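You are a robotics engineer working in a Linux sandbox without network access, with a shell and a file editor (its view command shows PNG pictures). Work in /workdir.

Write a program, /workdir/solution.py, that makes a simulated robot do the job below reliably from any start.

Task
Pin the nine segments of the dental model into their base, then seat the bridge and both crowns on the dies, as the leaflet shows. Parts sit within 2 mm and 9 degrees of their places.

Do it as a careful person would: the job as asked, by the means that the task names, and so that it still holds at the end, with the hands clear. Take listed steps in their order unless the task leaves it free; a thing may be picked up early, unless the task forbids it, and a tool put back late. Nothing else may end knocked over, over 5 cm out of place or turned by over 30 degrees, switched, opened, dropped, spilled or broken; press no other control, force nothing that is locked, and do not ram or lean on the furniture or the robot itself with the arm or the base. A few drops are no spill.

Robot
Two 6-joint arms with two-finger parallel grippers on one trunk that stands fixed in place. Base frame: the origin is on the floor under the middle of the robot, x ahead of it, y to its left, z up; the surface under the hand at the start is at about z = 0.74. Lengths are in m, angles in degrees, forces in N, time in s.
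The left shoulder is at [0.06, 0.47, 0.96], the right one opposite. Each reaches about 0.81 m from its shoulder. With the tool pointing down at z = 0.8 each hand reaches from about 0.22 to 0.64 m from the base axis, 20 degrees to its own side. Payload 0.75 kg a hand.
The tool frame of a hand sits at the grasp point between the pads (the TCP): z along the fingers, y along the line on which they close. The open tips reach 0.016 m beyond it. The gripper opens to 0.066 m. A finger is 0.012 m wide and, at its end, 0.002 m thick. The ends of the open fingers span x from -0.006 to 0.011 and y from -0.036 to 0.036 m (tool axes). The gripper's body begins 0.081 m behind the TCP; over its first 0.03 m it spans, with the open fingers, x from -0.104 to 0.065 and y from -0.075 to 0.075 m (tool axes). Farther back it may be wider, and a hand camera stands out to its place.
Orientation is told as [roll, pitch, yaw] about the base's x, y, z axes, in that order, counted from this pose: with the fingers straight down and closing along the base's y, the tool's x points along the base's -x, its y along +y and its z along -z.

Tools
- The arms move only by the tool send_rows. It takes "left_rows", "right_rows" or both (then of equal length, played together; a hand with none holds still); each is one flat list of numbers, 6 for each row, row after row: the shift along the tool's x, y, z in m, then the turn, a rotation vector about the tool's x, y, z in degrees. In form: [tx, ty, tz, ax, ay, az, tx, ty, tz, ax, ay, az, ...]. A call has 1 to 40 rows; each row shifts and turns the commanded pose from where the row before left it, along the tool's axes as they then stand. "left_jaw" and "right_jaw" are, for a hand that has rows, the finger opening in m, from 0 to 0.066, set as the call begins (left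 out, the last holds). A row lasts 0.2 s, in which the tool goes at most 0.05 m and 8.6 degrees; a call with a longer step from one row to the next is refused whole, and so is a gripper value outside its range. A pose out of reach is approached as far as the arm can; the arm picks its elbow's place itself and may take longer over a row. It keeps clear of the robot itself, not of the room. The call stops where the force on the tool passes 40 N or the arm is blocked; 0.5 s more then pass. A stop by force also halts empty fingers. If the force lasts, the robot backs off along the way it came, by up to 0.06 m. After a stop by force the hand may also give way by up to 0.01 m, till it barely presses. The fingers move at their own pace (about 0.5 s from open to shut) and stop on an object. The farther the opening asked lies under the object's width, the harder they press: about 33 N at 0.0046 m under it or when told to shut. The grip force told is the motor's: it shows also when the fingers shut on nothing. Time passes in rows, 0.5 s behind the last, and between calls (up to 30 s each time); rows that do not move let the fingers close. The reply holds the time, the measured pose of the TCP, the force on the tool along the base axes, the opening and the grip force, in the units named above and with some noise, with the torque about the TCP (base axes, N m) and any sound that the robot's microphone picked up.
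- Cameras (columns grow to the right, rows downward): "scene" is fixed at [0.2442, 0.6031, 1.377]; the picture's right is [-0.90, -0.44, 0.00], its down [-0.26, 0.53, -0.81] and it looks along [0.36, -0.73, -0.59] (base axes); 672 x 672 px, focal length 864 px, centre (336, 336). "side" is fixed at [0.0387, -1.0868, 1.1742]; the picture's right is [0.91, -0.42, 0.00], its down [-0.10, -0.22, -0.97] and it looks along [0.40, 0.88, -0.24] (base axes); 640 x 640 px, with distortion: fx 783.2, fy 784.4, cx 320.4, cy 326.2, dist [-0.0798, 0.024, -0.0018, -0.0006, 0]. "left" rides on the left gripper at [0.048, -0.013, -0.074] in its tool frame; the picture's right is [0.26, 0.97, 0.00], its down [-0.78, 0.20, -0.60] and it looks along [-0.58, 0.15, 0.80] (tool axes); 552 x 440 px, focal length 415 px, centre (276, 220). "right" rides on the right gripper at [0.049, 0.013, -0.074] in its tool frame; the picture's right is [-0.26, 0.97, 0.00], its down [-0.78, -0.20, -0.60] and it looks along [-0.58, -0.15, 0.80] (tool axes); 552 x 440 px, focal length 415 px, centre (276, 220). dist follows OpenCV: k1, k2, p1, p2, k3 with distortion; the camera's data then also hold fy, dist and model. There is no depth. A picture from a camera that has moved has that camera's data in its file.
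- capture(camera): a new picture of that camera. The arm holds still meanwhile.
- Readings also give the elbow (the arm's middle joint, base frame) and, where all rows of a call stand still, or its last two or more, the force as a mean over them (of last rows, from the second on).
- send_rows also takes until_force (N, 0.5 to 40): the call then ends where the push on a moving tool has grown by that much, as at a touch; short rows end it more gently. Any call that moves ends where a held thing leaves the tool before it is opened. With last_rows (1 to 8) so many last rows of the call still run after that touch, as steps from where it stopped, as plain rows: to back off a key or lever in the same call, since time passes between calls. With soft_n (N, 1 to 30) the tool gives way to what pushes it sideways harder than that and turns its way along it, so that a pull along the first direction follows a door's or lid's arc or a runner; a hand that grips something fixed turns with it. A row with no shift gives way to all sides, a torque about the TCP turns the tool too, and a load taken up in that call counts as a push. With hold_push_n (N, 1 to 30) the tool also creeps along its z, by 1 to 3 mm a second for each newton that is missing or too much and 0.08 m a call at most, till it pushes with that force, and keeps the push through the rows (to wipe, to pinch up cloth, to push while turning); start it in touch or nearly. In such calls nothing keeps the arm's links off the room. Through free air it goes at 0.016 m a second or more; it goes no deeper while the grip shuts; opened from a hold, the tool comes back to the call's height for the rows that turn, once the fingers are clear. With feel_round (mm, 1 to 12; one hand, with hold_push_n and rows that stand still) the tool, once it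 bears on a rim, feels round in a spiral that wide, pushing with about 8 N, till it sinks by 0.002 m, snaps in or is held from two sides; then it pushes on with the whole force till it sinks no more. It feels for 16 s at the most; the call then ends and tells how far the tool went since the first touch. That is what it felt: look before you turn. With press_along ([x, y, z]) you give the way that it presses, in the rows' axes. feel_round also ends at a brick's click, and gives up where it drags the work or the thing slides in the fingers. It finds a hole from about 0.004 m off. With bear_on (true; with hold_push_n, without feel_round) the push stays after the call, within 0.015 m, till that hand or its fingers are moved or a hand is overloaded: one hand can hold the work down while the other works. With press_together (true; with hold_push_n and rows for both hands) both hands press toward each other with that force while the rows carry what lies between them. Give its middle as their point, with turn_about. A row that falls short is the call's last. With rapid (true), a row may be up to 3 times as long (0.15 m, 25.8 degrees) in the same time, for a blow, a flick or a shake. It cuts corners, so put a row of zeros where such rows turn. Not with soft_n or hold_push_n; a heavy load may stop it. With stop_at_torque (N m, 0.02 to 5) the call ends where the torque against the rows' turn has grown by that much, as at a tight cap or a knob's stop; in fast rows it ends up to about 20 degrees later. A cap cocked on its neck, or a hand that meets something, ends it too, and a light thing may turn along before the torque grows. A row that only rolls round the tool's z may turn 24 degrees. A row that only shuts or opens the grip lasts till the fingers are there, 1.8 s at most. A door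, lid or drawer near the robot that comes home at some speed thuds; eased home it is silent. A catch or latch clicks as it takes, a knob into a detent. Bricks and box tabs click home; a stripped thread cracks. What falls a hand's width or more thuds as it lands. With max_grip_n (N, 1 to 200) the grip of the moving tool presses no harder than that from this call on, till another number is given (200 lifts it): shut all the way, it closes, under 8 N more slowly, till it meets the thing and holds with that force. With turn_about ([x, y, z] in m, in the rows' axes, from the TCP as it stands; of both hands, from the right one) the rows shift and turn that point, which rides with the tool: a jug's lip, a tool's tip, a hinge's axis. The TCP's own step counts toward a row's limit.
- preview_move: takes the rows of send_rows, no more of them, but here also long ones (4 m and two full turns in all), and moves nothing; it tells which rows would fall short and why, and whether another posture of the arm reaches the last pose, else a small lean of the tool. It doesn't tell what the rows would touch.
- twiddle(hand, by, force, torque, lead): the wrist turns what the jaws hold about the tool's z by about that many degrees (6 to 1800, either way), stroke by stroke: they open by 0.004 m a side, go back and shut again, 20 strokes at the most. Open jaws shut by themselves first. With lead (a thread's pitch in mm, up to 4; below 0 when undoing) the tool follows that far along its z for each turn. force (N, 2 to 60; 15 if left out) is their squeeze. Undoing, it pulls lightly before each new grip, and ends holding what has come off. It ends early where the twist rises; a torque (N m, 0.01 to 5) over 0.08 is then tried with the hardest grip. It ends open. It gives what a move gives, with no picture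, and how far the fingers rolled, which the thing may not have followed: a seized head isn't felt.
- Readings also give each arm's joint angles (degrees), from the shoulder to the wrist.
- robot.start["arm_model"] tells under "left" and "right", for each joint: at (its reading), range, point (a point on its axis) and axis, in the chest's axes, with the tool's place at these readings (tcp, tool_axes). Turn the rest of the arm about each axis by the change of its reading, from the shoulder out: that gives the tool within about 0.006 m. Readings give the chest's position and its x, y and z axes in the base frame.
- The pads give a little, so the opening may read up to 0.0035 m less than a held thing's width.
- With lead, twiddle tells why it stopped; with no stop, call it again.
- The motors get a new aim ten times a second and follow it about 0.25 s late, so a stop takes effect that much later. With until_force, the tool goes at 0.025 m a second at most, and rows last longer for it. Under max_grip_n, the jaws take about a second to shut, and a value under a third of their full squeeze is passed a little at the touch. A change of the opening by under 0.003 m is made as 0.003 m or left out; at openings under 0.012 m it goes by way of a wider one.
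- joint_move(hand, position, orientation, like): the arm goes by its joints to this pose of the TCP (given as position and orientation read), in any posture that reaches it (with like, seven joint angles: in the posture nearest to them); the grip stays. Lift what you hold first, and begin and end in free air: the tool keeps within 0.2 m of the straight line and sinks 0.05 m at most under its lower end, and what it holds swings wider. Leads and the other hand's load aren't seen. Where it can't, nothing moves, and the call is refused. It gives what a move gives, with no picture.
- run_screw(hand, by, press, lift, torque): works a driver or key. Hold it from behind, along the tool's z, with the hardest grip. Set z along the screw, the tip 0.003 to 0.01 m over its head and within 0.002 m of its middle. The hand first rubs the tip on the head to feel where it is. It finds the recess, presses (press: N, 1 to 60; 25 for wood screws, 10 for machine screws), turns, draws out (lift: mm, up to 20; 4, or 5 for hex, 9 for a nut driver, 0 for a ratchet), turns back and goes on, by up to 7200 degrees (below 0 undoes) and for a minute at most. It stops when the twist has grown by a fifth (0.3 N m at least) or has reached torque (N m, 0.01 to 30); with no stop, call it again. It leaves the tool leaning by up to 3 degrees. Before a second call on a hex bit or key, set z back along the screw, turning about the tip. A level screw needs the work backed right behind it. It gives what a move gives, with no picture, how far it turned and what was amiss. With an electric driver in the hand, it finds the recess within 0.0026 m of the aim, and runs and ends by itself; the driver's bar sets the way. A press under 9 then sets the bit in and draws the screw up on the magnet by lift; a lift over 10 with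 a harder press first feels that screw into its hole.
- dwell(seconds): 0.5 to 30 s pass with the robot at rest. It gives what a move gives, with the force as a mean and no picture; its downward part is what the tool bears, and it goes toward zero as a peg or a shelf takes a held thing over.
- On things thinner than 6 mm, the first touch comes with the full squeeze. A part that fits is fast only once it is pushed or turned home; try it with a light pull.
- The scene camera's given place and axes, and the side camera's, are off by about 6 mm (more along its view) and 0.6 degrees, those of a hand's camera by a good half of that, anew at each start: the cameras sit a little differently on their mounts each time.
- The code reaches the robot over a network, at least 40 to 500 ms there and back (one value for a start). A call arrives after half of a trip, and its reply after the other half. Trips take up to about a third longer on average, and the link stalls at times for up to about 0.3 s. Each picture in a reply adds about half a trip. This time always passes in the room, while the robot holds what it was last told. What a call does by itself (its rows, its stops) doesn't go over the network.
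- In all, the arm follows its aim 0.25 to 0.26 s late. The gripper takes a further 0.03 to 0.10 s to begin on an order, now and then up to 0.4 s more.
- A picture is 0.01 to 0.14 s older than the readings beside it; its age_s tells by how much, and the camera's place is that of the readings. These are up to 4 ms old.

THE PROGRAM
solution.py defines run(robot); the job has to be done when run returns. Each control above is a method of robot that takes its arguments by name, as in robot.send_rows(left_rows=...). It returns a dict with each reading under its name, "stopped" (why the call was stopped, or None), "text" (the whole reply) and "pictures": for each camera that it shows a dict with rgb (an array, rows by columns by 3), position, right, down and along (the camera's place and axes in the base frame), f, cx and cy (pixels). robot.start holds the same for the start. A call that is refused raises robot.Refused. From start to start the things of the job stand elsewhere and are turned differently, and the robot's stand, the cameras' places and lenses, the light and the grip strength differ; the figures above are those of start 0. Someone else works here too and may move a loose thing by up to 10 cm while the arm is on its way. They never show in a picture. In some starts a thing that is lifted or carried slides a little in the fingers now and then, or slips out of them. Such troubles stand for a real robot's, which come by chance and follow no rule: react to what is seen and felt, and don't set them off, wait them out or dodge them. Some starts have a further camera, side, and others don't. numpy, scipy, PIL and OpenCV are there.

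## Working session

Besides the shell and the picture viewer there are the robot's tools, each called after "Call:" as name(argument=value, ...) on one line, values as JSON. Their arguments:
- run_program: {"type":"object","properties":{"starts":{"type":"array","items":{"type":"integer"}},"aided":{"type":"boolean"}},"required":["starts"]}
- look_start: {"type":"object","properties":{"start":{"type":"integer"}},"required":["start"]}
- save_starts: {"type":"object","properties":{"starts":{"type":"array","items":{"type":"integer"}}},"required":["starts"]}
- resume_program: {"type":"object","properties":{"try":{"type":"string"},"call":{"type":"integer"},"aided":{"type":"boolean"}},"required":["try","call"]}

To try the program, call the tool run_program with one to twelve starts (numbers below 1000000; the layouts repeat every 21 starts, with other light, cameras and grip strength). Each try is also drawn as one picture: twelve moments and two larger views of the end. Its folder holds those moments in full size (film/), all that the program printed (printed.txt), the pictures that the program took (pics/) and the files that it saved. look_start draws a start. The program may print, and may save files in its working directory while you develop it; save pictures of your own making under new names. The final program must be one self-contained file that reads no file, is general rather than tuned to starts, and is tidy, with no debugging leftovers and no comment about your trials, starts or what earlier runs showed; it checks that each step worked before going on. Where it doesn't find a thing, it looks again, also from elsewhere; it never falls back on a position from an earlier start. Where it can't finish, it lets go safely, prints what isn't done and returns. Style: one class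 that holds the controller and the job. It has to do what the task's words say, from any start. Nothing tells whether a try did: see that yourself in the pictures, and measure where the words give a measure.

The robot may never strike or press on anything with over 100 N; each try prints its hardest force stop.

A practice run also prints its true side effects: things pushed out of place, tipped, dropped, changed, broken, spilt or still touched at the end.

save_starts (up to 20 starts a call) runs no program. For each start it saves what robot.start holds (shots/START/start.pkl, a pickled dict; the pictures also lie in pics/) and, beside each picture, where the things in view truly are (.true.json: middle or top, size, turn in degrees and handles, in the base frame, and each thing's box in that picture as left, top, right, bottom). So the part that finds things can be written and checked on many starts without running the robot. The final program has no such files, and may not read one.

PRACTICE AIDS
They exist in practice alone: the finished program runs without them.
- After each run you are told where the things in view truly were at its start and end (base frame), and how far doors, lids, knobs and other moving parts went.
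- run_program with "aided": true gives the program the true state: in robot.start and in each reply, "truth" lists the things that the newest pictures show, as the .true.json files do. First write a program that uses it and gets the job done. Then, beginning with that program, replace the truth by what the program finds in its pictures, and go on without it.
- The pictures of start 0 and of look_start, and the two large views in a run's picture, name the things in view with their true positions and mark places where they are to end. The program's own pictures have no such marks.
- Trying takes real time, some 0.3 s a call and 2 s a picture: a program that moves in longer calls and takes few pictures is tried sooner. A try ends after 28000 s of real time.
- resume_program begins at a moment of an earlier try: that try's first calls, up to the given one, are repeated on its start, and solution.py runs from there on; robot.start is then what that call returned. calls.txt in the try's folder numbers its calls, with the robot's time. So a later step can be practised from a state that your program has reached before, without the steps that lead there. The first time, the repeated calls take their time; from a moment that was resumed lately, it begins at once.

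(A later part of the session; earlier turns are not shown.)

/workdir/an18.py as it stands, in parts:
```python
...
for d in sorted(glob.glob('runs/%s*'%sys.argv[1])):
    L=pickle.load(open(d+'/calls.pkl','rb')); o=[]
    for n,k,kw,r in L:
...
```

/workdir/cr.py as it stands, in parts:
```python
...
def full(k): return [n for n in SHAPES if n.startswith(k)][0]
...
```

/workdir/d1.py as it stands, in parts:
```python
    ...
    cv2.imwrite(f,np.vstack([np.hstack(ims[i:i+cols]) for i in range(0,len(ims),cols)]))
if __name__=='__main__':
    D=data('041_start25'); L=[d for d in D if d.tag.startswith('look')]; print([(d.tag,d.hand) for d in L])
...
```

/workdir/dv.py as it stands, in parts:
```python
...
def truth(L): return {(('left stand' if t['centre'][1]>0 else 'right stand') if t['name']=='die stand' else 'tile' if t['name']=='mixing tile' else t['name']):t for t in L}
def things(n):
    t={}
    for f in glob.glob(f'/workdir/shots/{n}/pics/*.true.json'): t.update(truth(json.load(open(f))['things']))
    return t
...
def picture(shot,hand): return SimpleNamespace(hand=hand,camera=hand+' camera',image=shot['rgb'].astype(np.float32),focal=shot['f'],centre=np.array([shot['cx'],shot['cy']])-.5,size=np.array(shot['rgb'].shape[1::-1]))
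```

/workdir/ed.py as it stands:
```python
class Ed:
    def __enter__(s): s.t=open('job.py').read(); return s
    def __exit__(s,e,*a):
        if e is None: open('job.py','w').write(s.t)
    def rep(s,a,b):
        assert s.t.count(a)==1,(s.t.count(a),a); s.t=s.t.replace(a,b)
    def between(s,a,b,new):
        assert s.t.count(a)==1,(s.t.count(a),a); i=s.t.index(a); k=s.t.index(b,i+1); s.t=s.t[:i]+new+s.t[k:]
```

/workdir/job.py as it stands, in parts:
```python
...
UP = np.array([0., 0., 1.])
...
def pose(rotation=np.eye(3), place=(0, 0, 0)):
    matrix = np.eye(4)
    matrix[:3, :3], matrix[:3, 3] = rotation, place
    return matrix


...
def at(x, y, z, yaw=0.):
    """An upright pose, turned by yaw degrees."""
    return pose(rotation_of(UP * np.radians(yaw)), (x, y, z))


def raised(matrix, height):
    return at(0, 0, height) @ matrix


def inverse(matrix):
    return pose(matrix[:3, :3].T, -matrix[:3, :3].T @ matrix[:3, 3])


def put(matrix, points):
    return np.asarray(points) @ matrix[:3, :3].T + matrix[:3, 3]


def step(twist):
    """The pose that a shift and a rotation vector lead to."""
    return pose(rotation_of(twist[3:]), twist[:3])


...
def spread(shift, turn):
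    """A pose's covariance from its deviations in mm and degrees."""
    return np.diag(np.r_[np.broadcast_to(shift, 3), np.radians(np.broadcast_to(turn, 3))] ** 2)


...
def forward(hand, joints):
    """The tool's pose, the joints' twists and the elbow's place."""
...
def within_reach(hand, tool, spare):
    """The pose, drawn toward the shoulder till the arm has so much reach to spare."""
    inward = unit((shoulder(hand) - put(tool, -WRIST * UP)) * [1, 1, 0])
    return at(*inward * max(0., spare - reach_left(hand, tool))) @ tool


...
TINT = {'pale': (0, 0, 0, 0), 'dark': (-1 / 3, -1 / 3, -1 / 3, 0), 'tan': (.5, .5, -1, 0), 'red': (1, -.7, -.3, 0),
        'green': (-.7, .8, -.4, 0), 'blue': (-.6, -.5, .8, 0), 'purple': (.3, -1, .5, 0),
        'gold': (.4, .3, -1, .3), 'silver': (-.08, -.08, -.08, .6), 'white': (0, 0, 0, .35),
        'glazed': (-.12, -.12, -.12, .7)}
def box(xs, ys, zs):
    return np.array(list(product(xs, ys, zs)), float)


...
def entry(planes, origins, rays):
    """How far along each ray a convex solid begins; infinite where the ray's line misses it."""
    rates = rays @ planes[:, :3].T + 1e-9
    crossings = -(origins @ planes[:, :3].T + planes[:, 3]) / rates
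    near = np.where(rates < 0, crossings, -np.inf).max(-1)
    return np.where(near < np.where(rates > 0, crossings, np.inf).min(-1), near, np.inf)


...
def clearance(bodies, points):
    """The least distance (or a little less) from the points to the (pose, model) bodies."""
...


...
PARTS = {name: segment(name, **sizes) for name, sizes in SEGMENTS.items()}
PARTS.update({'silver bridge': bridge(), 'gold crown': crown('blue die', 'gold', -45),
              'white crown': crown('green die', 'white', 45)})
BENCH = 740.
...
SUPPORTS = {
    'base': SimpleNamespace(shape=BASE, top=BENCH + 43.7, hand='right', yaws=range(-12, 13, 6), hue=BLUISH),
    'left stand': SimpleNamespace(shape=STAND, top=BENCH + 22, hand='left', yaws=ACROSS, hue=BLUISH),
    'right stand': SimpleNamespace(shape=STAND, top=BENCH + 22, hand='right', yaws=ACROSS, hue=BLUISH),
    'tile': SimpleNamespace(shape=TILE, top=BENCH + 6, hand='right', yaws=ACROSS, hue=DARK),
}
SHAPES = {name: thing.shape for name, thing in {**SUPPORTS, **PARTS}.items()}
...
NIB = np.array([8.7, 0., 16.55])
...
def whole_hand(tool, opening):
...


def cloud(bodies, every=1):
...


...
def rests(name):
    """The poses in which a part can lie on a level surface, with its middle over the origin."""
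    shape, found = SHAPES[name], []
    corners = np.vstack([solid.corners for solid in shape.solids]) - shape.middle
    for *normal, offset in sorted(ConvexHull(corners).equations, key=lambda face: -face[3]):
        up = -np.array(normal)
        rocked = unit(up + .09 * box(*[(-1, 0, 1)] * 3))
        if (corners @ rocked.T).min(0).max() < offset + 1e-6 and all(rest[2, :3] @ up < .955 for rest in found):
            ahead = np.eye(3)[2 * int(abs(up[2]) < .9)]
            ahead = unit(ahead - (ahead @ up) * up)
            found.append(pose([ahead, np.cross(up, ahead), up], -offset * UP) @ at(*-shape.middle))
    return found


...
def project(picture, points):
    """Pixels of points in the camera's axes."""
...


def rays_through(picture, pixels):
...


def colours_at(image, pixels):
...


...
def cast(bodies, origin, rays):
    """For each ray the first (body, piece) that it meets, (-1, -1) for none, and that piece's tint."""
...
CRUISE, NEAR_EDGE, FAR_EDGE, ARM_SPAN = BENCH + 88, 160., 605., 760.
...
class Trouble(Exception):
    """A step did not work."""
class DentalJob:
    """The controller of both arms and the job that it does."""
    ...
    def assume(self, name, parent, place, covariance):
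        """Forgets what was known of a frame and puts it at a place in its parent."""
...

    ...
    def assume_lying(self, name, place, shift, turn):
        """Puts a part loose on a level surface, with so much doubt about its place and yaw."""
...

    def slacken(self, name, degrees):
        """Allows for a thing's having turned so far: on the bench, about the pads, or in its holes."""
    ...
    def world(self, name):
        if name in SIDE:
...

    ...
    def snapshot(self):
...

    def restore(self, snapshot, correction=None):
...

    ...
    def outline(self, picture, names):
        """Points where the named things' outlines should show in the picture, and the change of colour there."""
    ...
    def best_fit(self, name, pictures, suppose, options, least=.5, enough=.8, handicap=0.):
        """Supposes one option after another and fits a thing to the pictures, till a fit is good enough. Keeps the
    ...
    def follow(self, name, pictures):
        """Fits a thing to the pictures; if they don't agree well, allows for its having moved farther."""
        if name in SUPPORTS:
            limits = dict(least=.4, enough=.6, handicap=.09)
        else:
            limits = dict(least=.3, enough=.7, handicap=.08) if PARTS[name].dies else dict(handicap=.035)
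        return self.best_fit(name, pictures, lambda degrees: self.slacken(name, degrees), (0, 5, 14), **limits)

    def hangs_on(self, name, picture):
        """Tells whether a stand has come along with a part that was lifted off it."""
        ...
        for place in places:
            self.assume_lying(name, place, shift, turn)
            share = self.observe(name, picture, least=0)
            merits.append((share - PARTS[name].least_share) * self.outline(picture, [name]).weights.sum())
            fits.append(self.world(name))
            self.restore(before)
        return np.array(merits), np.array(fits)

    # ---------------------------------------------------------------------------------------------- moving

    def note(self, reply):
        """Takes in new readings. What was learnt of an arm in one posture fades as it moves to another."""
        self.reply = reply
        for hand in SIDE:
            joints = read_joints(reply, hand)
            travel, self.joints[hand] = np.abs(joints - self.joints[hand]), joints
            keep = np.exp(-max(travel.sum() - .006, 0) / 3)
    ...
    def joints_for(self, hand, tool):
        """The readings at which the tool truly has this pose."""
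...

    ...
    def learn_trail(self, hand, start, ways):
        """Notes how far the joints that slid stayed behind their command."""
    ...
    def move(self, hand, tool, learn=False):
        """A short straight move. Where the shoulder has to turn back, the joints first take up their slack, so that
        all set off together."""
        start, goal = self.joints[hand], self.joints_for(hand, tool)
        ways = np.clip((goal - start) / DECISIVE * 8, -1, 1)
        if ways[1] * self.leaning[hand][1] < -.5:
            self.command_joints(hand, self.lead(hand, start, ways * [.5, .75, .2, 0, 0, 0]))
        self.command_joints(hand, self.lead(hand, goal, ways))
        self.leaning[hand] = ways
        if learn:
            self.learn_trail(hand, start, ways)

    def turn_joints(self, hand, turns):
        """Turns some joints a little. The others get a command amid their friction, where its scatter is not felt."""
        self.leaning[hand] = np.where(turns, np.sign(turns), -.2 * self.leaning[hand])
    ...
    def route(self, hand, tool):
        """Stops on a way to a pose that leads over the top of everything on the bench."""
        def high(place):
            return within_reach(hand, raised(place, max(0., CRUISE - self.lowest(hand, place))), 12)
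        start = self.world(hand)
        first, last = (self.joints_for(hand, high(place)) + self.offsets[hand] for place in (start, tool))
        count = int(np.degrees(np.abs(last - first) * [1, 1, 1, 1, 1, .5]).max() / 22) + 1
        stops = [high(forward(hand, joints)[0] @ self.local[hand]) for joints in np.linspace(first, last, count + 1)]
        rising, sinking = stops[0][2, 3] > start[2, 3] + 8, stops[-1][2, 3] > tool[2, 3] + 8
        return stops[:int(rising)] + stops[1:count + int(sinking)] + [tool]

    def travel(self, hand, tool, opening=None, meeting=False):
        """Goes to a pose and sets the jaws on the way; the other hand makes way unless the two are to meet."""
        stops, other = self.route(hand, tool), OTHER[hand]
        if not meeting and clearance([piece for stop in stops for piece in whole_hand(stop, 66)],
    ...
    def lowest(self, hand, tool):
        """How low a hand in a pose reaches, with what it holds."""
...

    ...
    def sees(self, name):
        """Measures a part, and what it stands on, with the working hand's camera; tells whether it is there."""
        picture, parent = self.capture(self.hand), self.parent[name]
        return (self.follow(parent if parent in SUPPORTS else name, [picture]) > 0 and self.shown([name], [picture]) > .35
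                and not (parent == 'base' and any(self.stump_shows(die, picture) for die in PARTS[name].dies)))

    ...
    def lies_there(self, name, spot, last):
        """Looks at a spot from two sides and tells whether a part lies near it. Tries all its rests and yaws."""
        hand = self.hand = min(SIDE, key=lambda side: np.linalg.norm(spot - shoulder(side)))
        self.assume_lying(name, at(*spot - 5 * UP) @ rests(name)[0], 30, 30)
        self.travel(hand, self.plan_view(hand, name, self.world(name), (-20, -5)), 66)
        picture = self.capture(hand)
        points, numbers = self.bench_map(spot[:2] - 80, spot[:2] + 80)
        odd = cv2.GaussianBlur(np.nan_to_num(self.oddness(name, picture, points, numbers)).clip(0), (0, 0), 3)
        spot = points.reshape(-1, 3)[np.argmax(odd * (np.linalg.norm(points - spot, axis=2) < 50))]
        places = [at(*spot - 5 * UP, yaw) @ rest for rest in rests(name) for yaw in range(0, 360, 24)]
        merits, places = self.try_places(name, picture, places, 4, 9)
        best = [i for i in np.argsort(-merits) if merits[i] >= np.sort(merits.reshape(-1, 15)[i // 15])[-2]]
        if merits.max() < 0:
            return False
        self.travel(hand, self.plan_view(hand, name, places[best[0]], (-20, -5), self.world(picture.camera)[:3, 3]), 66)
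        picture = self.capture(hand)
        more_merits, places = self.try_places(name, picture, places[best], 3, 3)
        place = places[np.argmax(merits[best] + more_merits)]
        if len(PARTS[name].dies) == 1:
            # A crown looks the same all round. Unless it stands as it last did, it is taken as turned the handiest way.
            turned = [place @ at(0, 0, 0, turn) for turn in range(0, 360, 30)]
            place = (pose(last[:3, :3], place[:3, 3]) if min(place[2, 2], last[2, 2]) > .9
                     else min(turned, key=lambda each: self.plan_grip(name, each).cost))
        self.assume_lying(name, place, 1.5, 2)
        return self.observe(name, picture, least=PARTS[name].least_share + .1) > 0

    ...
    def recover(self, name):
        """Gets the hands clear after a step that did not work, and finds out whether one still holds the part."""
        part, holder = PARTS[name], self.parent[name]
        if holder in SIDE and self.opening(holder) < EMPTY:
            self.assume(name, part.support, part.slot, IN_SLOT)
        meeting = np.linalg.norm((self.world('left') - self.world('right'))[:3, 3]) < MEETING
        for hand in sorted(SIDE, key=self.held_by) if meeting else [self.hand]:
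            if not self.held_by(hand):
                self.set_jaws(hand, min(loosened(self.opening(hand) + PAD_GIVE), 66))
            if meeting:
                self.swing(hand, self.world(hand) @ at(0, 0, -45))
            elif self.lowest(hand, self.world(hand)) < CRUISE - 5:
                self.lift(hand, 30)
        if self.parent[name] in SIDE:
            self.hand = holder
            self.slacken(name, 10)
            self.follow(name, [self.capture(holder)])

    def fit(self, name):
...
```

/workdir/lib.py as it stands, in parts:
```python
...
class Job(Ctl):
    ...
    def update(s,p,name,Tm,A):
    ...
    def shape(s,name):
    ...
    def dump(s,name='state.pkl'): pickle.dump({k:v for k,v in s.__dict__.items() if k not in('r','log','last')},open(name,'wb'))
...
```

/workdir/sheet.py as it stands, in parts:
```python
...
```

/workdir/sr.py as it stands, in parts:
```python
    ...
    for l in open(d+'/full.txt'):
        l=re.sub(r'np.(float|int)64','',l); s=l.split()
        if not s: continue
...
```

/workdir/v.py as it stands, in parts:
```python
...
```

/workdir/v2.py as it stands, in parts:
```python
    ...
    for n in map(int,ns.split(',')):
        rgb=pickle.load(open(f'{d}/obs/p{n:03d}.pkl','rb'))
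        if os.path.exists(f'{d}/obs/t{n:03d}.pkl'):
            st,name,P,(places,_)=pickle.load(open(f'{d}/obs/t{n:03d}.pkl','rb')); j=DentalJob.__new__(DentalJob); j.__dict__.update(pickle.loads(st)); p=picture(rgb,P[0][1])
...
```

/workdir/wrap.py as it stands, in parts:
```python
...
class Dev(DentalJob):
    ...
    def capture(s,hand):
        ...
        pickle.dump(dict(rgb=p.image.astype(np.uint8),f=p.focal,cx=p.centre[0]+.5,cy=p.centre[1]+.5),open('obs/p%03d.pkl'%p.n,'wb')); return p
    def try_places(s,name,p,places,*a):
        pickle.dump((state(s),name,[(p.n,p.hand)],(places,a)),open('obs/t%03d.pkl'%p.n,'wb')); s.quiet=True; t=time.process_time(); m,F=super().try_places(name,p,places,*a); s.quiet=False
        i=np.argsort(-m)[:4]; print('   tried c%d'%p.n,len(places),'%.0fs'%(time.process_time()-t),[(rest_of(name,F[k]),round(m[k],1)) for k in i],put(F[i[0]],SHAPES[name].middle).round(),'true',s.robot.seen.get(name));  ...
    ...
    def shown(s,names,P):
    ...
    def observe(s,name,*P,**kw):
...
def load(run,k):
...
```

View /workdir/tmp/a.png

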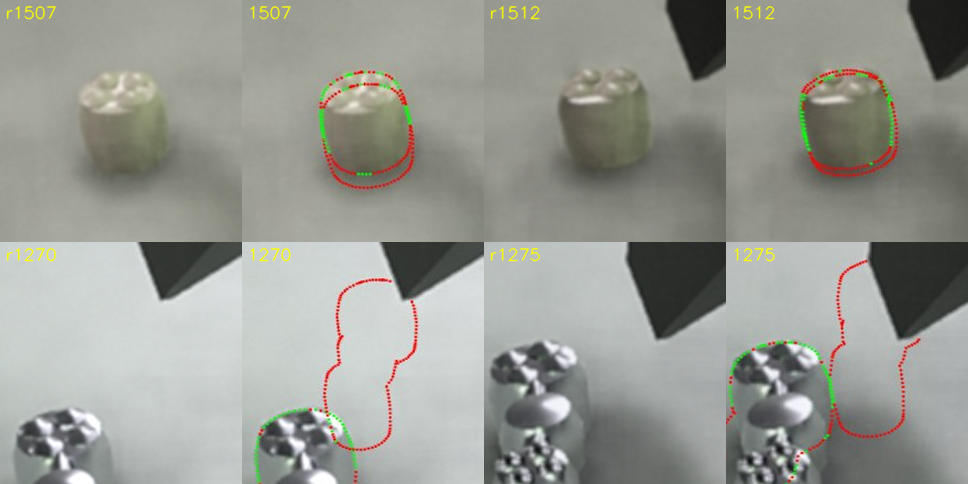

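```bash
cd /workdir && cat > t11.py <<'EOF'
"""cache fits for glossy lying parts"""
from wrap import *
from multiprocessing import Pool
def state_at(d,n):
    st,name,P,(places,a)=pickle.load(open(f'{d}/obs/t{n:03d}.pkl','rb')); j=DentalJob.__new__(DentalJob); j.__dict__.update(pickle.loads(st))
    return j,name,picture(pickle.load(open(f'{d}/obs/p{n:03d}.pkl','rb')),P[0][1]),places,a
def work(a):
    d,n1,n2,tr=a; j,name,p,places,a=state_at(d,n1); spot=put(places[0],SHAPES[name].middle)*[1,1,0]+BENCH*UP
    R=[r for r in rests(name) if put(r,SHAPES[name].middle)[2]<8]
    if 'crown' in name: R=list({round(r[2,2]):r for r in R}.values())
    m,F=j.try_places(name,p,[at(*spot,y)@r for r in R for y in range(0,360,24)],4,9)
    j2,_,p2,_,_=state_at(d,n2); m2,F2=j2.try_places(name,p2,F,3,3)
    return d,n1,n2,name,tr,m,F,m2,F2
if __name__=='__main__':
    jobs=[]
    for d in sorted(glob.glob('runs/055*')):
        L={n:r for n,k,kw,r in pickle.load(open(d+'/calls.pkl','rb'))}; T=[]
        for f in sorted(glob.glob(d+'/obs/t*.pkl'),key=lambda f:int(f.split('/t')[-1][:-4])):
            n=int(f.split('/t')[-1][:-4]); _,name,_,(pl,a)=pickle.load(open(f,'rb')); T.append((n,name,a))
        for (n,name,a),(n2,_,a2) in zip(T,T[1:]):
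            if PARTS[name].dies and a[0]==4 and a2[0]==3: jobs.append((d,n,n2,truth(L[n]['truth']).get(name)))
    print(len(jobs),jobs[0]); cv2.setNumThreads(1)
    pickle.dump(Pool(2).map(work,jobs),open('tmp/gloss.pkl','wb'))
EOF
time OMP_NUM_THREADS=1 python t11.py
```

```text
40 ('runs/055_start101', 1113, 1117, {'name': 'silver bridge', 'centre': [0.467, -0.33, 0.744], 'size': [0.026, 0.01, 0.008], 'yaw': -144.0, 'tilt': 180, 'foot_top_z': [0.74, 0.748]})
real	7m33.175s
user	13m28.497s
sys	0m42.359s
```

```bash
cd /workdir && cat > t12.py <<'EOF'
from t11 import *
def terms(j,name,p,place):
    camera=j.world(p.camera); centre=project(p,put(inverse(camera)@place,SHAPES[name].middle))
    pixels=centre+box(range(-48,49,2),range(-48,49,2),[0])[:,:2]
    hits,tints=cast([(place,SHAPES[name])],camera[:3,3],rays_through(p,pixels)@camera[:3,:3].T)
    inside,mouth=hits[:,0]==0,(tints==TINT['dark']).all(1)
    lv=np.log(colours_at(p.image,pixels[None])[0]+10); ch=lv-np.median(lv,0)
    hi=np.log(colours_at(cv2.dilate(p.image,np.ones((3,3))),pixels[None])[0]+10)-np.median(lv,0)
    return (np.tanh(np.abs(ch[inside]).mean(1)/.4)-.5).sum(), np.tanh((-hi[mouth].mean(1)-.3)/.2).sum(), (np.tanh(np.abs(hi-ch)[inside].mean(1)/.15)-.5).sum()
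if __name__=='__main__':
    out=[]
    for d,n1,n2,name,tr,m,F,m2,F2 in pickle.load(open('tmp/gloss.pkl','rb')):
        j,_,p,_,_=state_at(d,n1); j2,_,p2,_,_=state_at(d,n2)
        out.append((d,n1,name,tr,m,m2,np.array([terms(j,name,p,f) for f in F]),np.array([terms(j2,name,p2,f) for f in F2]),F,F2))
    pickle.dump(out,open('tmp/gloss2.pkl','wb'))
EOF
time python t12.py; cat > t13.py <<'EOF'
from dv import *
D=pickle.load(open('tmp/gloss2.pkl','rb'))
def desc(F): return round(np.degrees(np.arccos(F[2,2]))),round(np.degrees(np.arctan2(F[1,0],F[0,0]))),round(np.degrees(np.arctan2(F[1,2],F[0,2])))
def ok(name,tr,F):
    t,y,z=desc(F); return abs(t-tr['tilt'])<30 and ('crown' in name or abs((y-tr['yaw']+180)%360-180)<20)
W=[(0,0,0),(0,.2,0),(0,.5,0),(.3,.2,0),(.6,.3,0),(1,.5,0),(0,.3,.4),(.3,.3,.3),(.6,.3,.6),(1,.5,1)]; tot=np.zeros(len(W))
for d,n,name,tr,m,m2,T,T2,F,F2 in D:
    o=[]
    for i,w in enumerate(W):
        s=m+m2+(T+T2)@w; k=s.argmax(); g=ok(name,tr,F2[k]); tot[i]+=g; t,y,z=desc(F2[k]); o.append(('+' if g else '-')+('%4d'%z if g and 60<t<120 else '    ' if g else 't%3d'%t))
    if any(x.strip()!='+' for x in o): print(d[-3:],n,name[:3],tr['tilt'],tr['yaw'],*o)
print(tot,len(D))
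EOF
python t13.py
```

```text
101 1257 sil 0 -101.0 +     +     +     +     -t 95 -t 95 +     +     -t 95 -t 91
101 1287 sil 0 -101.0 +     +     +     +     -t 94 -t 94 +     +     +     +    
101 1381 sil 0 -101.0 -t 92 -t 90 -t 90 -t 92 -t 92 -t 92 -t 97 -t 97 -t 97 -t 93
101 1403 sil 0 -101.0 -t  3 -t  3 -t  3 -t  3 -t  3 -t  3 +     -t  3 -t 89 -t 89
101 1425 sil 0 -101.0 +     +     +     +     +     -t 91 +     +     +     +    
101 1665 gol 85 85.0 +   0 +   0 +   0 +   0 +   0 +   0 +   0 +   0 +   0 +   0
101 1713 gol 180 -143.0 -t  1 +     +     +     +     +     +     +     +     +    
101 2397 gol 180 62.0 -t  1 +     +     +     +     +     +     +     +     +    
102 1119 sil 85 -104.0 -t178 -t  1 -t  1 -t178 -t  1 -t  1 -t  1 -t178 -t178 -t178
102 1139 sil 85 -104.0 -t 91 -t 91 -t 91 -t 91 -t 91 -t 92 -t 87 -t 91 -t 87 -t 87
102 1236 sil 85 -104.0 -t178 -t178 -t178 -t178 -t178 -t 94 -t178 -t178 -t178 -t178
102 1767 sil 180 -74.0 -t  2 +     +     +     +     +     +     +     +     +    
103 1452 whi 115 -25.0 +  43 +  43 +  43 +  43 +  43 +  43 +  43 +  43 +  43 -t  2
104 1091 sil 85 77.0 -t174 -t174 -t174 -t174 -t174 -t 91 -t174 -t174 + 171 + 171
104 1115 sil 85 77.0 -t178 -t178 -t178 -t178 -t178 + 164 + 165 + 165 + 165 + 165
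104 1210 sil 85 77.0 -t179 -t179 -t179 -t179 + 166 + 166 + 166 + 166 + 166 + 166
104 1231 sil 85 77.0 -t178 + 168 + 168 + 168 + 168 + 168 + 168 + 168 + 168 + 168
104 1323 sil 85 77.0 + 166 + 166 + 166 + 166 + 166 + 166 + 166 + 166 + 166 + 166
104 1347 sil 85 77.0 + 168 + 168 + 168 + 168 -t177 -t177 + 168 + 168 + 168 + 168
104 1523 sil 85 77.0 -t  4 -t  4 -t  4 -t 91 -t 91 -t 91 + 176 + 176 + 176 -t178
104 1543 sil 85 77.0 + 166 + 166 + 166 + 166 + 166 + 166 + 166 + 166 + 166 -t179
104 1565 sil 85 77.0 + 169 + 169 + 169 + 169 + 169 + 169 + 169 + 169 + 169 + 169
104 1622 sil 112 79.0 -t  5 -t  5 -t  5 -t  5 -t 90 -t 90 -t  5 -t  5 + 170 + 170
104 1716 sil 112 79.0 -t 90 -t 90 -t 90 -t 92 -t 92 + -10 -t 90 -t 90 -t 92 -t 92
104 1725 sil 112 79.0 -t 92 -t 92 -t 92 -t179 -t179 -t179 -t 92 -t 92 -t179 -t179
104 1859 sil 112 79.0 -t 93 -t 93 -t177 -t 93 -t 93 -t177 -t 93 -t 93 -t 93 -t177
104 1882 sil 112 79.0 -t 94 -t 94 -t178 -t 94 -t 94 -t 94 -t 93 -t 93 -t 93 -t 93
[22. 26. 26. 26. 24. 25. 30. 29. 30. 27.] 40
real	0m14.399s
user	0m14.443s
sys	0m0.116s
```

```bash
cd /workdir && cat > t14.py <<'EOF'
from t11 import *
H=30; G=box(range(-H,H+1),range(-H,H+1),[0])[:,1::-1]
def render(j,name,p,place,k):
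    camera=j.world(p.camera); shape=SHAPES[name]; centre=project(p,put(inverse(camera)@place,shape.middle))
    rays=rays_through(p,centre+G*k)@camera[:3,:3].T@place[:3,:3]; o=put(inverse(place),camera[:3,3])
    depth=np.array([entry(s.planes,o,rays) for s in shape.solids]); first=depth.argmin(0); hit=np.isfinite(depth.min(0)); pts=o+rays*np.where(hit,depth.min(0),0)[:,None]
    n=np.zeros_like(pts); mouth=np.zeros(len(pts),bool)
    for i,s in enumerate(shape.solids):
        m=hit&(first==i); n[m]=s.planes[(pts[m]@s.planes[:,:3].T+s.planes[:,3]).argmax(1),:3]; mouth[m]=s.tint==TINT['dark']
    r=(rays-2*(rays*n).sum(1)[:,None]*n)@place[2,:3]
    top=hit&~mouth&(n[:,2]>.6)
    return centre,[np.float32(x).reshape(2*H+1,-1) for x in (hit&~mouth&(r>0)&~top,hit&~mouth&(r<=0)&~top,mouth,top)]
def work(a):
    d,n1,n2,name,tr,m,F,m2,F2=a; out=[]
    R=[r for r in rests(name) if put(r,SHAPES[name].middle)[2]<8]
    if 'crown' in name: R=list({round(r[2,2]):r for r in R}.values())
    spot=put(F[m.argmax()],SHAPES[name].middle)*[1,1,0]+BENCH*UP; places=[at(*spot,y)@r for r in R for y in range(0,360,10)]
    for n in (n1,n2):
        j,_,p,_,_=state_at(d,n); dist=np.linalg.norm(j.world(p.camera)[:3,3]-spot); k=.5*p.focal/dist
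        ms=[render(j,name,p,f,k) for f in places]; c=ms[0][0]; W=H+20
        px=(c+box(range(-W,W+1),range(-W,W+1),[0])[:,1::-1]*k).reshape(2*W+1,-1,2)
        out.append((colours_at(p.image,px),np.array([x[1] for x in ms],bool)))
    return d,n1,name,tr,np.array(places),out
if __name__=='__main__':
    cv2.setNumThreads(1); pickle.dump(Pool(2).map(work,pickle.load(open('tmp/gloss.pkl','rb'))),open('tmp/gloss3.pkl','wb'))
    for n in ('silver bridge','gold crown'): print(sorted({(round(np.degrees(np.arccos(r[2,2]))),round(put(r,SHAPES[n].middle)[2],1)) for r in rests(n)}))
EOF
time OMP_NUM_THREADS=1 python t14.py; cat > t15.py <<'EOF'
from dv import *
D=pickle.load(open('tmp/gloss3.pkl','rb'))
def desc(F): return round(np.degrees(np.arccos(F[2,2]))),round(np.degrees(np.arctan2(F[1,0],F[0,0]))),round(np.degrees(np.arctan2(F[1,2],F[0,2])))
def ok(name,tr,F):
    t,y,z=desc(F); return abs(t-tr['tilt'])<30 and ('crown' in name or abs((y-tr['yaw']+180)%360-180)<20)
def maps(im,a,b,c):
    lv=np.log(im+10); lv-=np.median(lv,(0,1)); k=np.ones((3,3)); hi,lo=cv2.dilate(lv,k).mean(2),cv2.erode(lv,k).mean(2)
    dev=np.tanh(np.abs(lv).mean(2)/.5); busy=np.tanh((hi-lo)/.4); dark=np.tanh((-hi-.35)/.2)
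    fg=a*dev+(1-a)*busy-b
    return [np.float32(x) for x in (fg,c*(.25-np.abs(fg+b-.3)),dark*.7,fg+.3*(busy-.6))]
def run(a,b,c,show=False):
    tot=0
    for d,n,name,tr,places,views in D:
        s=0
        for im,M in views:
            f=maps(im,a,b,c); s=s+np.array([sum(cv2.matchTemplate(x,np.float32(m),cv2.TM_CCORR) for x,m in zip(f,mm)).max() for mm in M])
        k=s.argmax(); g=ok(name,tr,places[k]); tot+=g; good=max(x for x,F in zip(s,places) if ok(name,tr,F)); bad=max(x for x,F in zip(s,places) if not ok(name,tr,F))
        if show: print(d[-3:],n,name[:3],tr['tilt'],tr['yaw'],'+' if g else '-',desc(places[k]),'%.0f %.0f'%(good,bad))
    return tot
if __name__=='__main__':
    for a in (0,.4,.8):
        for b in (.35,.55): print(a,b,run(a,b,0),run(a,b,.7),flush=True)
EOF
time python t15.py
```

```text
[(0, np.float64(4.0)), (92, np.float64(4.5)), (92, np.float64(4.6)), (104, np.float64(11.3)), (179, np.float64(4.2))]
[(0, np.float64(3.9)), (92, np.float64(5.0)), (180, np.float64(4.3))]
0 0.35 19 14
0 0.55 14 14
0.4 0.35 13 11
0.4 0.55 15 15
0.8 0.35 10 8
0.8 0.55 14 13
real	0m39.631s
user	1m4.818s
sys	0m5.587s

real	5m15.931s
user	5m15.934s
sys	0m0.132s
```

```bash
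cd /workdir && grep -v "stops so far': '[0-9], the hardest at .. N'}$" runs/055_start104/full.txt | grep -B7 -A3 "!! 1755\|!! 1871" | sed -E 's/np.(float|int)64//g; s/([0-9]\.[0-9][0-9])[0-9]+/\1/g; s/ +/ /g' | cut -c1-150; python - <<'EOF'
import pickle
L=pickle.load(open('/workdir/runs/055_start104/calls.pkl','rb'))
for n,k,kw,r in L:
    if (1752<=n<=1755 or 1868<=n<=1871) and k!='capture': print(n,k,kw.get('position'),kw.get('orientation'),r['right_position'],r['right_wrist_force'])
L=pickle.load(open('/workdir/runs/055_start102/calls.pkl','rb'))
for n,k,kw,r in L:
    if 599<=n<=605 and k=='joint_move': print(n,kw['hand'],kw.get('position'),kw.get('orientation'),r[kw['hand']+'_position'],r[kw['hand']+'_joint angles'])
L=pickle.load(open('/workdir/runs/055_start101/calls.pkl','rb'))
for (n,k,kw,r),(n2,*_) in zip(L,L[1:]):
    if n2>n+1: print('refused after',n,k,kw.get('hand'),kw.get('position'),r.get('left_joint angles'),r.get('right_joint angles'))
EOF
```

```text
 m1747 r [14.3 -0.9 13.4] 2.4
 ## moved 1749 right stand (array([ 412., -158., 756.]), -98.0) -> [ 407. -157. 751.] -97.0 0
 m1749 r [6.7 1.3 7.9] 1.8
 ## moved 1751 right stand (array([ 407., -157., 751.]), -97.0) -> [ 410. -157. 756.] -97.0 15
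 m1751 r [11.8 0.5 13. ] 2.2
 ## moved 1753 right stand (array([ 411., -157., 757.]), -97.0) -> [ 406. -157. 751.] -96.0 0
 m1753 r [5.2 2.5 7.8] 1.8
 !! 1755 joint_move {'stopped': 'stopped (right hand): the force on the tool passed its limit at 40 N (the readings are from after the stop); the comm
Trying again: a move was stopped (stopped (right hand): the force on the tool passed its limit at 40 N (the readings are from after the stop); the com
 m1757 r [ -4.9 -2. -12.2] 1.0
 ## moved 1758 right stand (array([ 403., -158., 751.]), -95.0) -> [ 400. -162. 751.] -94.0 0
--
 ## searching silver bridge 1781
 odd [ 374. -250. 745.] 0.48
 tried c1859 75 16s [((2), (6.8)), ((2), (5.6)), ((2), (5.0)), ((4), (5.0))] [ 372. -241. 745.] true (array([ 444., -398., 745.]), 79.0)
 tried c1865 10 2s [((2), (6.8)), ((2), (6.4)), ((4), (4.7)), ((4), (3.5))] [ 372. -240. 744.] true (array([ 444., -398., 745.]), 79.0)
 o356 c1865r silver 0.48/61 [-0.2 -0. 0.1] [1.7 0.1 0.1] 0.1s
 cost 28.82
 plan right 28.82 2 8.00 [(-85.0), (21.0)] [(-94.0), (-92.0)]
 !! 1871 joint_move {'stopped': 'stopped (right hand): the force on the tool passed its limit at 49 N (the readings are from after the stop); the comm
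Trying again: a move was stopped (stopped (right hand): the force on the tool passed its limit at 49 N (the readings are from after the stop); the com
 m1874 r [-16.3 -4.1 -18.3] 2.7
 m1875 r [-13.4 -8.7 -19.1] 3.0
1752 joint_move [0.4284, -0.0646, 0.7567] [-5.8, 20.6, 168.8] [0.4497, -0.07, 0.7709] [6.8, 1.5, 15.3]
1753 joint_move [0.4116, -0.0618, 0.7536] [-5.6, 18.7, 170.6] [0.4421, -0.0689, 0.7726] [10.7, 0.7, 15.9]
1754 joint_move [0.4175, -0.0694, 0.7408] [-5.1, 18.9, 170.1] [0.4423, -0.0686, 0.7725] [0.0, -5.1, 28.7]
1755 joint_move [0.408, -0.0677, 0.7244] [-1.9, 18.5, 170.4] [0.4432, -0.0688, 0.7723] [0.6, 1.6, 3.7]
1868 joint_move [0.3355, -0.2206, 0.8282] [-10.8, -12.1, -61.0] [0.3322, -0.2256, 0.8232] [-3.6, -2.7, 0.8]
1869 joint_move [0.3641, -0.2349, 0.8263] [1.2, -22.3, -93.9] [0.3582, -0.2366, 0.8211] [-3.5, -3.2, 1.2]
1870 send_rows None None [0.3593, -0.2364, 0.821] [-2.5, -3.2, 1.1]
1871 joint_move [0.3507, -0.2223, 0.7549] [1.4, -22.0, -91.3] [0.3574, -0.2293, 0.7799] [-2.2, -0.3, 5.5]
599 right [0.3592, -0.1194, 1.1081] [30.0, -4.4, -21.7] [0.3641, -0.1189, 1.0955] [46.1, 2.2, 0.0, 85.2, 7.8, 64.8, 65.0]
601 left [0.3613, 0.1252, 0.868] [2.1, -50.5, 34.0] [0.3596, 0.1271, 0.8528] [68.0, 38.1, 0.0, 88.9, -49.9, 77.7, 124.8]
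602 left [0.3061, 0.1515, 0.8697] [26.4, -26.1, 11.7] [0.303, 0.1527, 0.8567] [66.4, 32.7, 0.0, 90.7, -28.9, 83.0, 94.1]
603 left [0.2445, 0.1582, 0.8656] [28.3, 2.8, 1.8] [0.2419, 0.1589, 0.8544] [64.7, 29.9, 0.0, 92.9, -9.1, 85.8, 68.5]
604 left [0.1876, 0.1444, 0.8591] [13.9, 27.2, -11.8] [0.1967, 0.1515, 0.8482] [61.4, 29.3, 0.0, 96.0, 9.5, 84.8, 43.8]
605 left [0.142, 0.118, 0.8475] [-16.4, 38.9, -35.8] [0.1974, 0.1531, 0.8461] [59.9, 29.3, 0.0, 96.9, 11.7, 84.0, 39.5]
refused after 754 send_rows None None [61.4, 16.9, 0.0, 115.2, -28.9, 48.4, -67.5] [22.1, 56.9, 0.0, 45.6, 37.1, 77.7, -85.9]
refused after 802 joint_move left [0.2179, 0.1667, 0.8411] [56.5, 16.5, 0.0, 114.7, 12.5, 57.8, 43.5] [76.7, 2.0, 0.0, 100.5, -47.4, 65.3, 105.8]
```

```bash
cd /workdir && sed -n '/passing red die 657/,/passing red die 690/p' runs/055_start104/full.txt | cut -c1-150 | head -20; python - <<'EOF'
import glob,re,numpy as np
E=[]
for f in glob.glob('/workdir/runs/05[45]*/full.txt')+glob.glob('/workdir/runs/042*/full.txt'):
    if '104' in f: continue
    for l in open(f):
        if re.match(r'    m\d',l): v=[float(x) for x in re.findall(r'-?\d+\.\d*',l)]; E.append((np.linalg.norm(v[:3]),f[14:25],l.strip()))
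E.sort(reverse=True); print(len(E),np.percentile([e[0] for e in E],[50,90,99,99.9]))
for e in E[:12]: print(e[1:])
EOF
```

```text
  ## passing red die 657
   meet [357.23 -74.63 983.67] [array([  56.,   29.,  105.,  165.,   50., -156.]), array([ 43.,   3., 107.,  35.,  35.,  21.])]
  o169 c677r+678l red FAIL 0.13/95 [0. 0. 0.] [0. 0. 0.] 0.4s
  o170 c677r+678l red FAIL 0.09/100 [0. 0. 0.] [0. 0. 0.] 0.4s
  o171 c677r+678l red FAIL 0.12/148 [0. 0. 0.] [0. 0. 0.] 0.5s
Trying again: the red die is not in the hand.
  o172 c679l red FAIL 0.17/77 [0. 0. 0.] [0. 0. 0.] 0.2s
  o173 c679l red FAIL 0.10/73 [0. 0. 0.] [0. 0. 0.] 0.2s
  o174 c679l red FAIL 0.11/86 [0. 0. 0.] [0. 0. 0.] 0.2s
   carry inf 3.7998757193162875
  ## passing red die 679
   meet [435.17 -28.61 907.55] [array([  44.,   43.,  101.,  153.,   64., -159.]), array([44., 23., 93., 27., 26., 30.])]
  o175 c688r+689l red FAIL 0.18/128 [0. 0. 0.] [0. 0. 0.] 0.4s
  o176 c688r+689l red FAIL 0.23/126 [0. 0. 0.] [0. 0. 0.] 0.4s
  o177 c688r+689l red FAIL 0.23/113 [0. 0. 0.] [0. 0. 0.] 0.6s
Trying again: the red die is not in the hand.
  o178 c690l red FAIL 0.35/98 [0. 0. 0.] [0. 0. 0.] 0.2s
  o179 c690l red FAIL 0.33/92 [0. 0. 0.] [0. 0. 0.] 0.1s
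  o180 c690l red FAIL 0.22/100 [0. 0. 0.] [0. 0. 0.] 0.2s
   carry inf 3.465785680631794
4914 [0.91651514 2.5        4.63666905 6.35516096]
('054_start30', 'm149 l [-2.1  1.5 -7. ] 0.9')
('055_start10', 'm1041 l [-1.7  2.2 -6.1] 1.0')
('054_start35', 'm570 l [-1.7  2.3 -5.9] 1.0')
('054_start35', 'm104 l [ 0.9 -2.2  6. ] 0.7')
('055_start10', 'm1042 l [-2.8  2.  -5.4] 1.3')
('054_start30', 'm603 l [-1.7  1.2 -6. ] 0.9')
('054_start39', 'm755 r [1.9 0.2 6. ] 0.4')
('054_start37', 'm103 l [-2.8  1.5 -5.2] 1.0')
('055_start10', 'm821 r [-0.  -3.7 -4.7] 1.1')
('054_start35', 'm436 r [1.4 2.6 5.2] 0.9')
('054_start30', 'm605 l [ 0.5 -0.4  5.9] 0.4')
('042_start26', 'm569 l [-1.7  2.  -5.3] 0.8')
```

```bash
cd /workdir && python v.py 055_start104 1.3 100 657 677 678 679 c4; python - <<'EOF'
import pickle
from dv import truth
L=pickle.load(open('/workdir/runs/055_start104/calls.pkl','rb'))
for n,k,kw,r in L:
    if 655<=n<=678: t=truth(r.get('truth') or []).get('red die',{}); print(n,k[:5],kw.get('hand',''),kw.get('max_grip_n',''),r.get('left_grip_width'),r.get('left_grasp_force'),r.get('left_position'),t.get('centre'))
EOF
```

```text
655 joint left  0.0133 7.3 [0.3235, 0.2019, 0.7893] [0.325, 0.206, 0.775]
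656 send_  18.0 0.013 17.1 [0.3231, 0.203, 0.7898] [0.325, 0.207, 0.776]
657 captu   None None None [0.325, 0.207, 0.776]
658 joint right  0.013 16.7 [0.3231, 0.2032, 0.7903] [0.325, 0.207, 0.776]
659 joint right  0.013 16.7 [0.3231, 0.2033, 0.7904] [0.325, 0.207, 0.776]
660 send_   0.013 17.4 [0.3231, 0.2034, 0.7906] [0.325, 0.207, 0.776]
661 joint right  0.013 16.7 [0.3231, 0.2034, 0.7908] [0.325, 0.207, 0.776]
662 dwell   0.013 16.6 [0.3231, 0.2035, 0.7909] [0.325, 0.207, 0.777]
663 joint left  0.013 16.6 [0.323, 0.2039, 0.8452] [0.325, 0.208, 0.831]
664 joint left  0.013 16.9 [0.2574, 0.1822, 0.8529] [0.251, 0.184, 0.839]
665 joint left  0.013 16.3 [0.1998, 0.1455, 0.8561] [0.188, 0.146, 0.844]
666 joint left  0.0128 16.2 [0.1587, 0.1004, 0.8592] [0.146, 0.1, 0.85]
667 joint left  0.0128 16.1 [0.1377, 0.0503, 0.8803] [0.123, 0.049, 0.872]
668 joint left  0.0128 16.2 [0.1448, 0.0057, 0.9201] [0.129, 0.002, 0.912]
669 joint left  0.0128 16.9 [0.1762, -0.0259, 0.9576] [0.16, -0.034, 0.95]
670 joint left  0.0128 16.1 [0.2262, -0.0397, 0.9841] [0.213, -0.052, 0.977]
671 joint left  0.0128 16.4 [0.2856, -0.031, 0.9986] [0.276, -0.046, 0.992]
672 joint left  0.0128 16.3 [0.343, -0.0013, 0.994] [0.339, -0.017, 0.988]
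673 dwell   0.0128 15.8 [0.3436, -0.0009, 0.9941] [0.339, -0.017, 0.988]
674 joint left  0.0128 16.0 [0.3632, -0.057, 0.9952] [0.359, -0.073, 0.988]
675 dwell   0.0128 16.5 [0.3637, -0.0576, 0.9957] [0.359, -0.073, 0.989]
676 send_  7.0 0.013 8.6 [0.3643, -0.058, 0.9955] [0.36, -0.074, 0.989]
677 captu   None None None [0.36, -0.074, 0.989]
678 captu   None None None [0.36, -0.074, 0.989]
```

View /workdir/tmp/a.png

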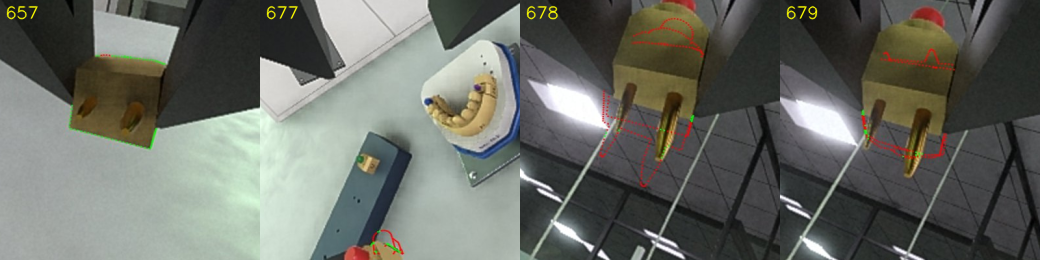

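```bash
cd /workdir && python - <<'EOF'
from ed import Ed
with Ed() as e:
    # routes keep off the trunk
    e.between('''        def high(place):''','''        rising, sinking =''','''        def high(place):
            return within_reach(hand, raised(place, max(0., CRUISE - self.lowest(hand, place))), 12)

        def off_trunk(place):
            x, y, _ = cloud(whole_hand(place, 66), 4).T
            return at(max(0., NEAR_EDGE + 45 - x[np.abs(y) < 260].min(initial=np.inf)), 0, 0) @ place
        start = self.world(hand)
        first, last = (self.joints_for(hand, high(place)) + self.offsets[hand] for place in (start, tool))
        count = int(np.degrees(np.abs(last - first) * [1, 1, 1, 1, 1, .5]).max() / 22) + 1
        stops = [high(forward(hand, joints)[0] @ self.local[hand]) for joints in np.linspace(first, last, count + 1)]
        stops[1:-1] = map(off_trunk, stops[1:-1])
''')
    # blocked hand
    e.rep('''        if learn:
            self.learn_trail(hand, start, ways)
''','''        if learn:
            if np.linalg.norm(put(self.world(hand), NIB) - put(tool, NIB)) > 9:
                raise Trouble(f'the {hand} hand is held up')
            self.learn_trail(hand, start, ways)
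''')
    # glossy parts
    e.rep('''        if name in SUPPORTS:
            limits = dict(least=.4, enough=.6, handicap=.09)
        else:
            limits = dict(least=.3, enough=.7, handicap=.08) if PARTS[name].dies else dict(handicap=.035)
''','''        if name in SUPPORTS:
            limits = dict(least=.4, enough=.6, handicap=.09)
        elif PARTS[name].dies:
            limits = dict(least=.3 if self.parent[name] else .2, enough=.7, handicap=.08)
        else:
            limits = dict(handicap=.035)
''')
    e.between('''    def try_places(''','''    # ---------------------------------------------------------------------------------------------- moving''','''    def gloss(self, name, picture):
        """A merit for how far the picture is busy with glints within a part's outline, and dark in its mouths."""
        place, camera = self.world(name), self.world(picture.camera)
        middle = project(picture, put(inverse(camera) @ place, SHAPES[name].middle))
        pixels = middle + box(range(-48, 49, 2), range(-48, 49, 2), [0])[:, :2]
        hits, tints = cast([(place, SHAPES[name])], camera[:3, 3], rays_through(picture, pixels) @ camera[:3, :3].T)
        level, peak = (np.log(colours_at(image, pixels[None])[0] + 10).mean(1)
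                       for image in (picture.image, cv2.dilate(picture.image, np.ones((3, 3)))))
        busy, dark = np.tanh((peak - level) / .15) - .5, np.tanh((np.median(level) - peak - .3) / .2)
        return .4 * busy @ (hits[:, 0] == 0) + .3 * dark @ (tints == TINT['dark']).all(1)

    def try_places(self, name, picture, places, shift, turn):
        """Fits a loose part to a picture from each of some places. Returns the merits and poses of the fits."""
        part, before, merits, glosses, fits = PARTS[name], self.snapshot(), [], [], []
        for place in places:
            self.assume_lying(name, place, shift, turn)
            share = self.observe(name, picture, least=0)
            fits.append(self.world(name))
            free = clearance(self.things(without=[name]), put(fits[-1], part.shape.points[::5]) + 2 * UP) > 0
            merits.append((share * free - part.least_share) * self.outline(picture, [name]).weights.sum())
            glosses.append(self.gloss(name, picture) if part.dies else 0.)
            self.restore(before)
        return np.add(merits, glosses) - max(glosses), np.array(fits)

''')
    e.rep('''self.shown([name], [picture]) > .35
''','''self.shown([name], [picture]) > .7 * PARTS[name].least_share
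''')
    e.rep('''        places = [at(*spot - 5 * UP, yaw) @ rest for rest in rests(name) for yaw in range(0, 360, 24)]
''','''        is_round = len(PARTS[name].dies) == 1
        kinds = {round(rest[2, 2]): rest for rest in rests(name)}.values() if is_round else rests(name)
        places = [at(*spot - 5 * UP, yaw) @ rest for rest in kinds for yaw in range(0, 360, 24)]
''')
    e.rep("        if len(PARTS[name].dies) == 1:\n            # A crown","        if is_round:\n            # A crown")
    e.rep("least=PARTS[name].least_share + .1) > 0","least=.3 if PARTS[name].dies else .6) > 0")
    e.rep('''            found.append(pose([ahead, np.cross(up, ahead), up], -offset * UP) @ at(*-shape.middle))
    return found
''','''            found.append(pose([ahead, np.cross(up, ahead), up], -offset * UP) @ at(*-shape.middle))
    return [rest for rest in found if put(rest, shape.middle)[2] < put(found[0], shape.middle)[2] + 6]
''')
    e.rep('''            self.hand = holder
            self.slacken(name, 10)
            self.follow(name, [self.capture(holder)])
''','''            self.hand, held = holder, self.local[name]
            turned = [at(*NIB) @ step(np.radians([0, 0, 0, 0, turn, 0])) @ at(*-NIB) @ held
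                      for turn in (0, -20, 20, -40, 40, -60, 60)]
            self.best_fit(name, [self.capture(holder)], lambda place: self.assume(name, holder, place, spread(2, 8)),
                          turned, least=part.least_share, handicap=.03)
''')
EOF
python - <<'EOF'
from dv import *
for n in PARTS: print(n,[(round(np.degrees(np.arccos(r[2,2]))),float(round(put(r,SHAPES[n].middle)[2],1))) for r in rests(n)][:7])
EOF
```

```text
front teeth segment [(111, 9.3), (112, 9.4), (90, 9.5), (90, 9.5), (90, 10.2), (108, 10.3), (38, 12.7)]
canine segment [(89, 3.7), (89, 3.7), (90, 6.4), (90, 7.1)]
purple die [(90, 3.6), (90, 3.6), (90, 6.4), (90, 7.1)]
premolar segment [(90, 6.8), (90, 7.1), (89, 7.5), (89, 7.6)]
bare ridge segment [(90, 3.5), (90, 3.5), (90, 6.5), (90, 7.0), (180, 7.7)]
blue die [(90, 5.4), (90, 5.4), (90, 6.6), (90, 6.9)]
red die [(90, 5.4), (90, 5.4), (90, 6.6), (90, 6.9)]
green die [(90, 6.2), (90, 6.4), (90, 6.6), (90, 6.9), (123, 9.3)]
back molar segment [(90, 6.8), (90, 7.0), (90, 7.5), (90, 8.2), (132, 10.3)]
silver bridge [(0, 4.0), (179, 4.2), (92, 4.5), (92, 4.6)]
gold crown [(0, 3.9), (180, 4.3), (92, 5.0), (92, 5.0), (92, 5.0), (92, 5.0), (92, 5.0)]
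white crown [(0, 3.9), (180, 4.3), (92, 5.0), (92, 5.0), (92, 5.0), (92, 5.0), (92, 5.0)]
```

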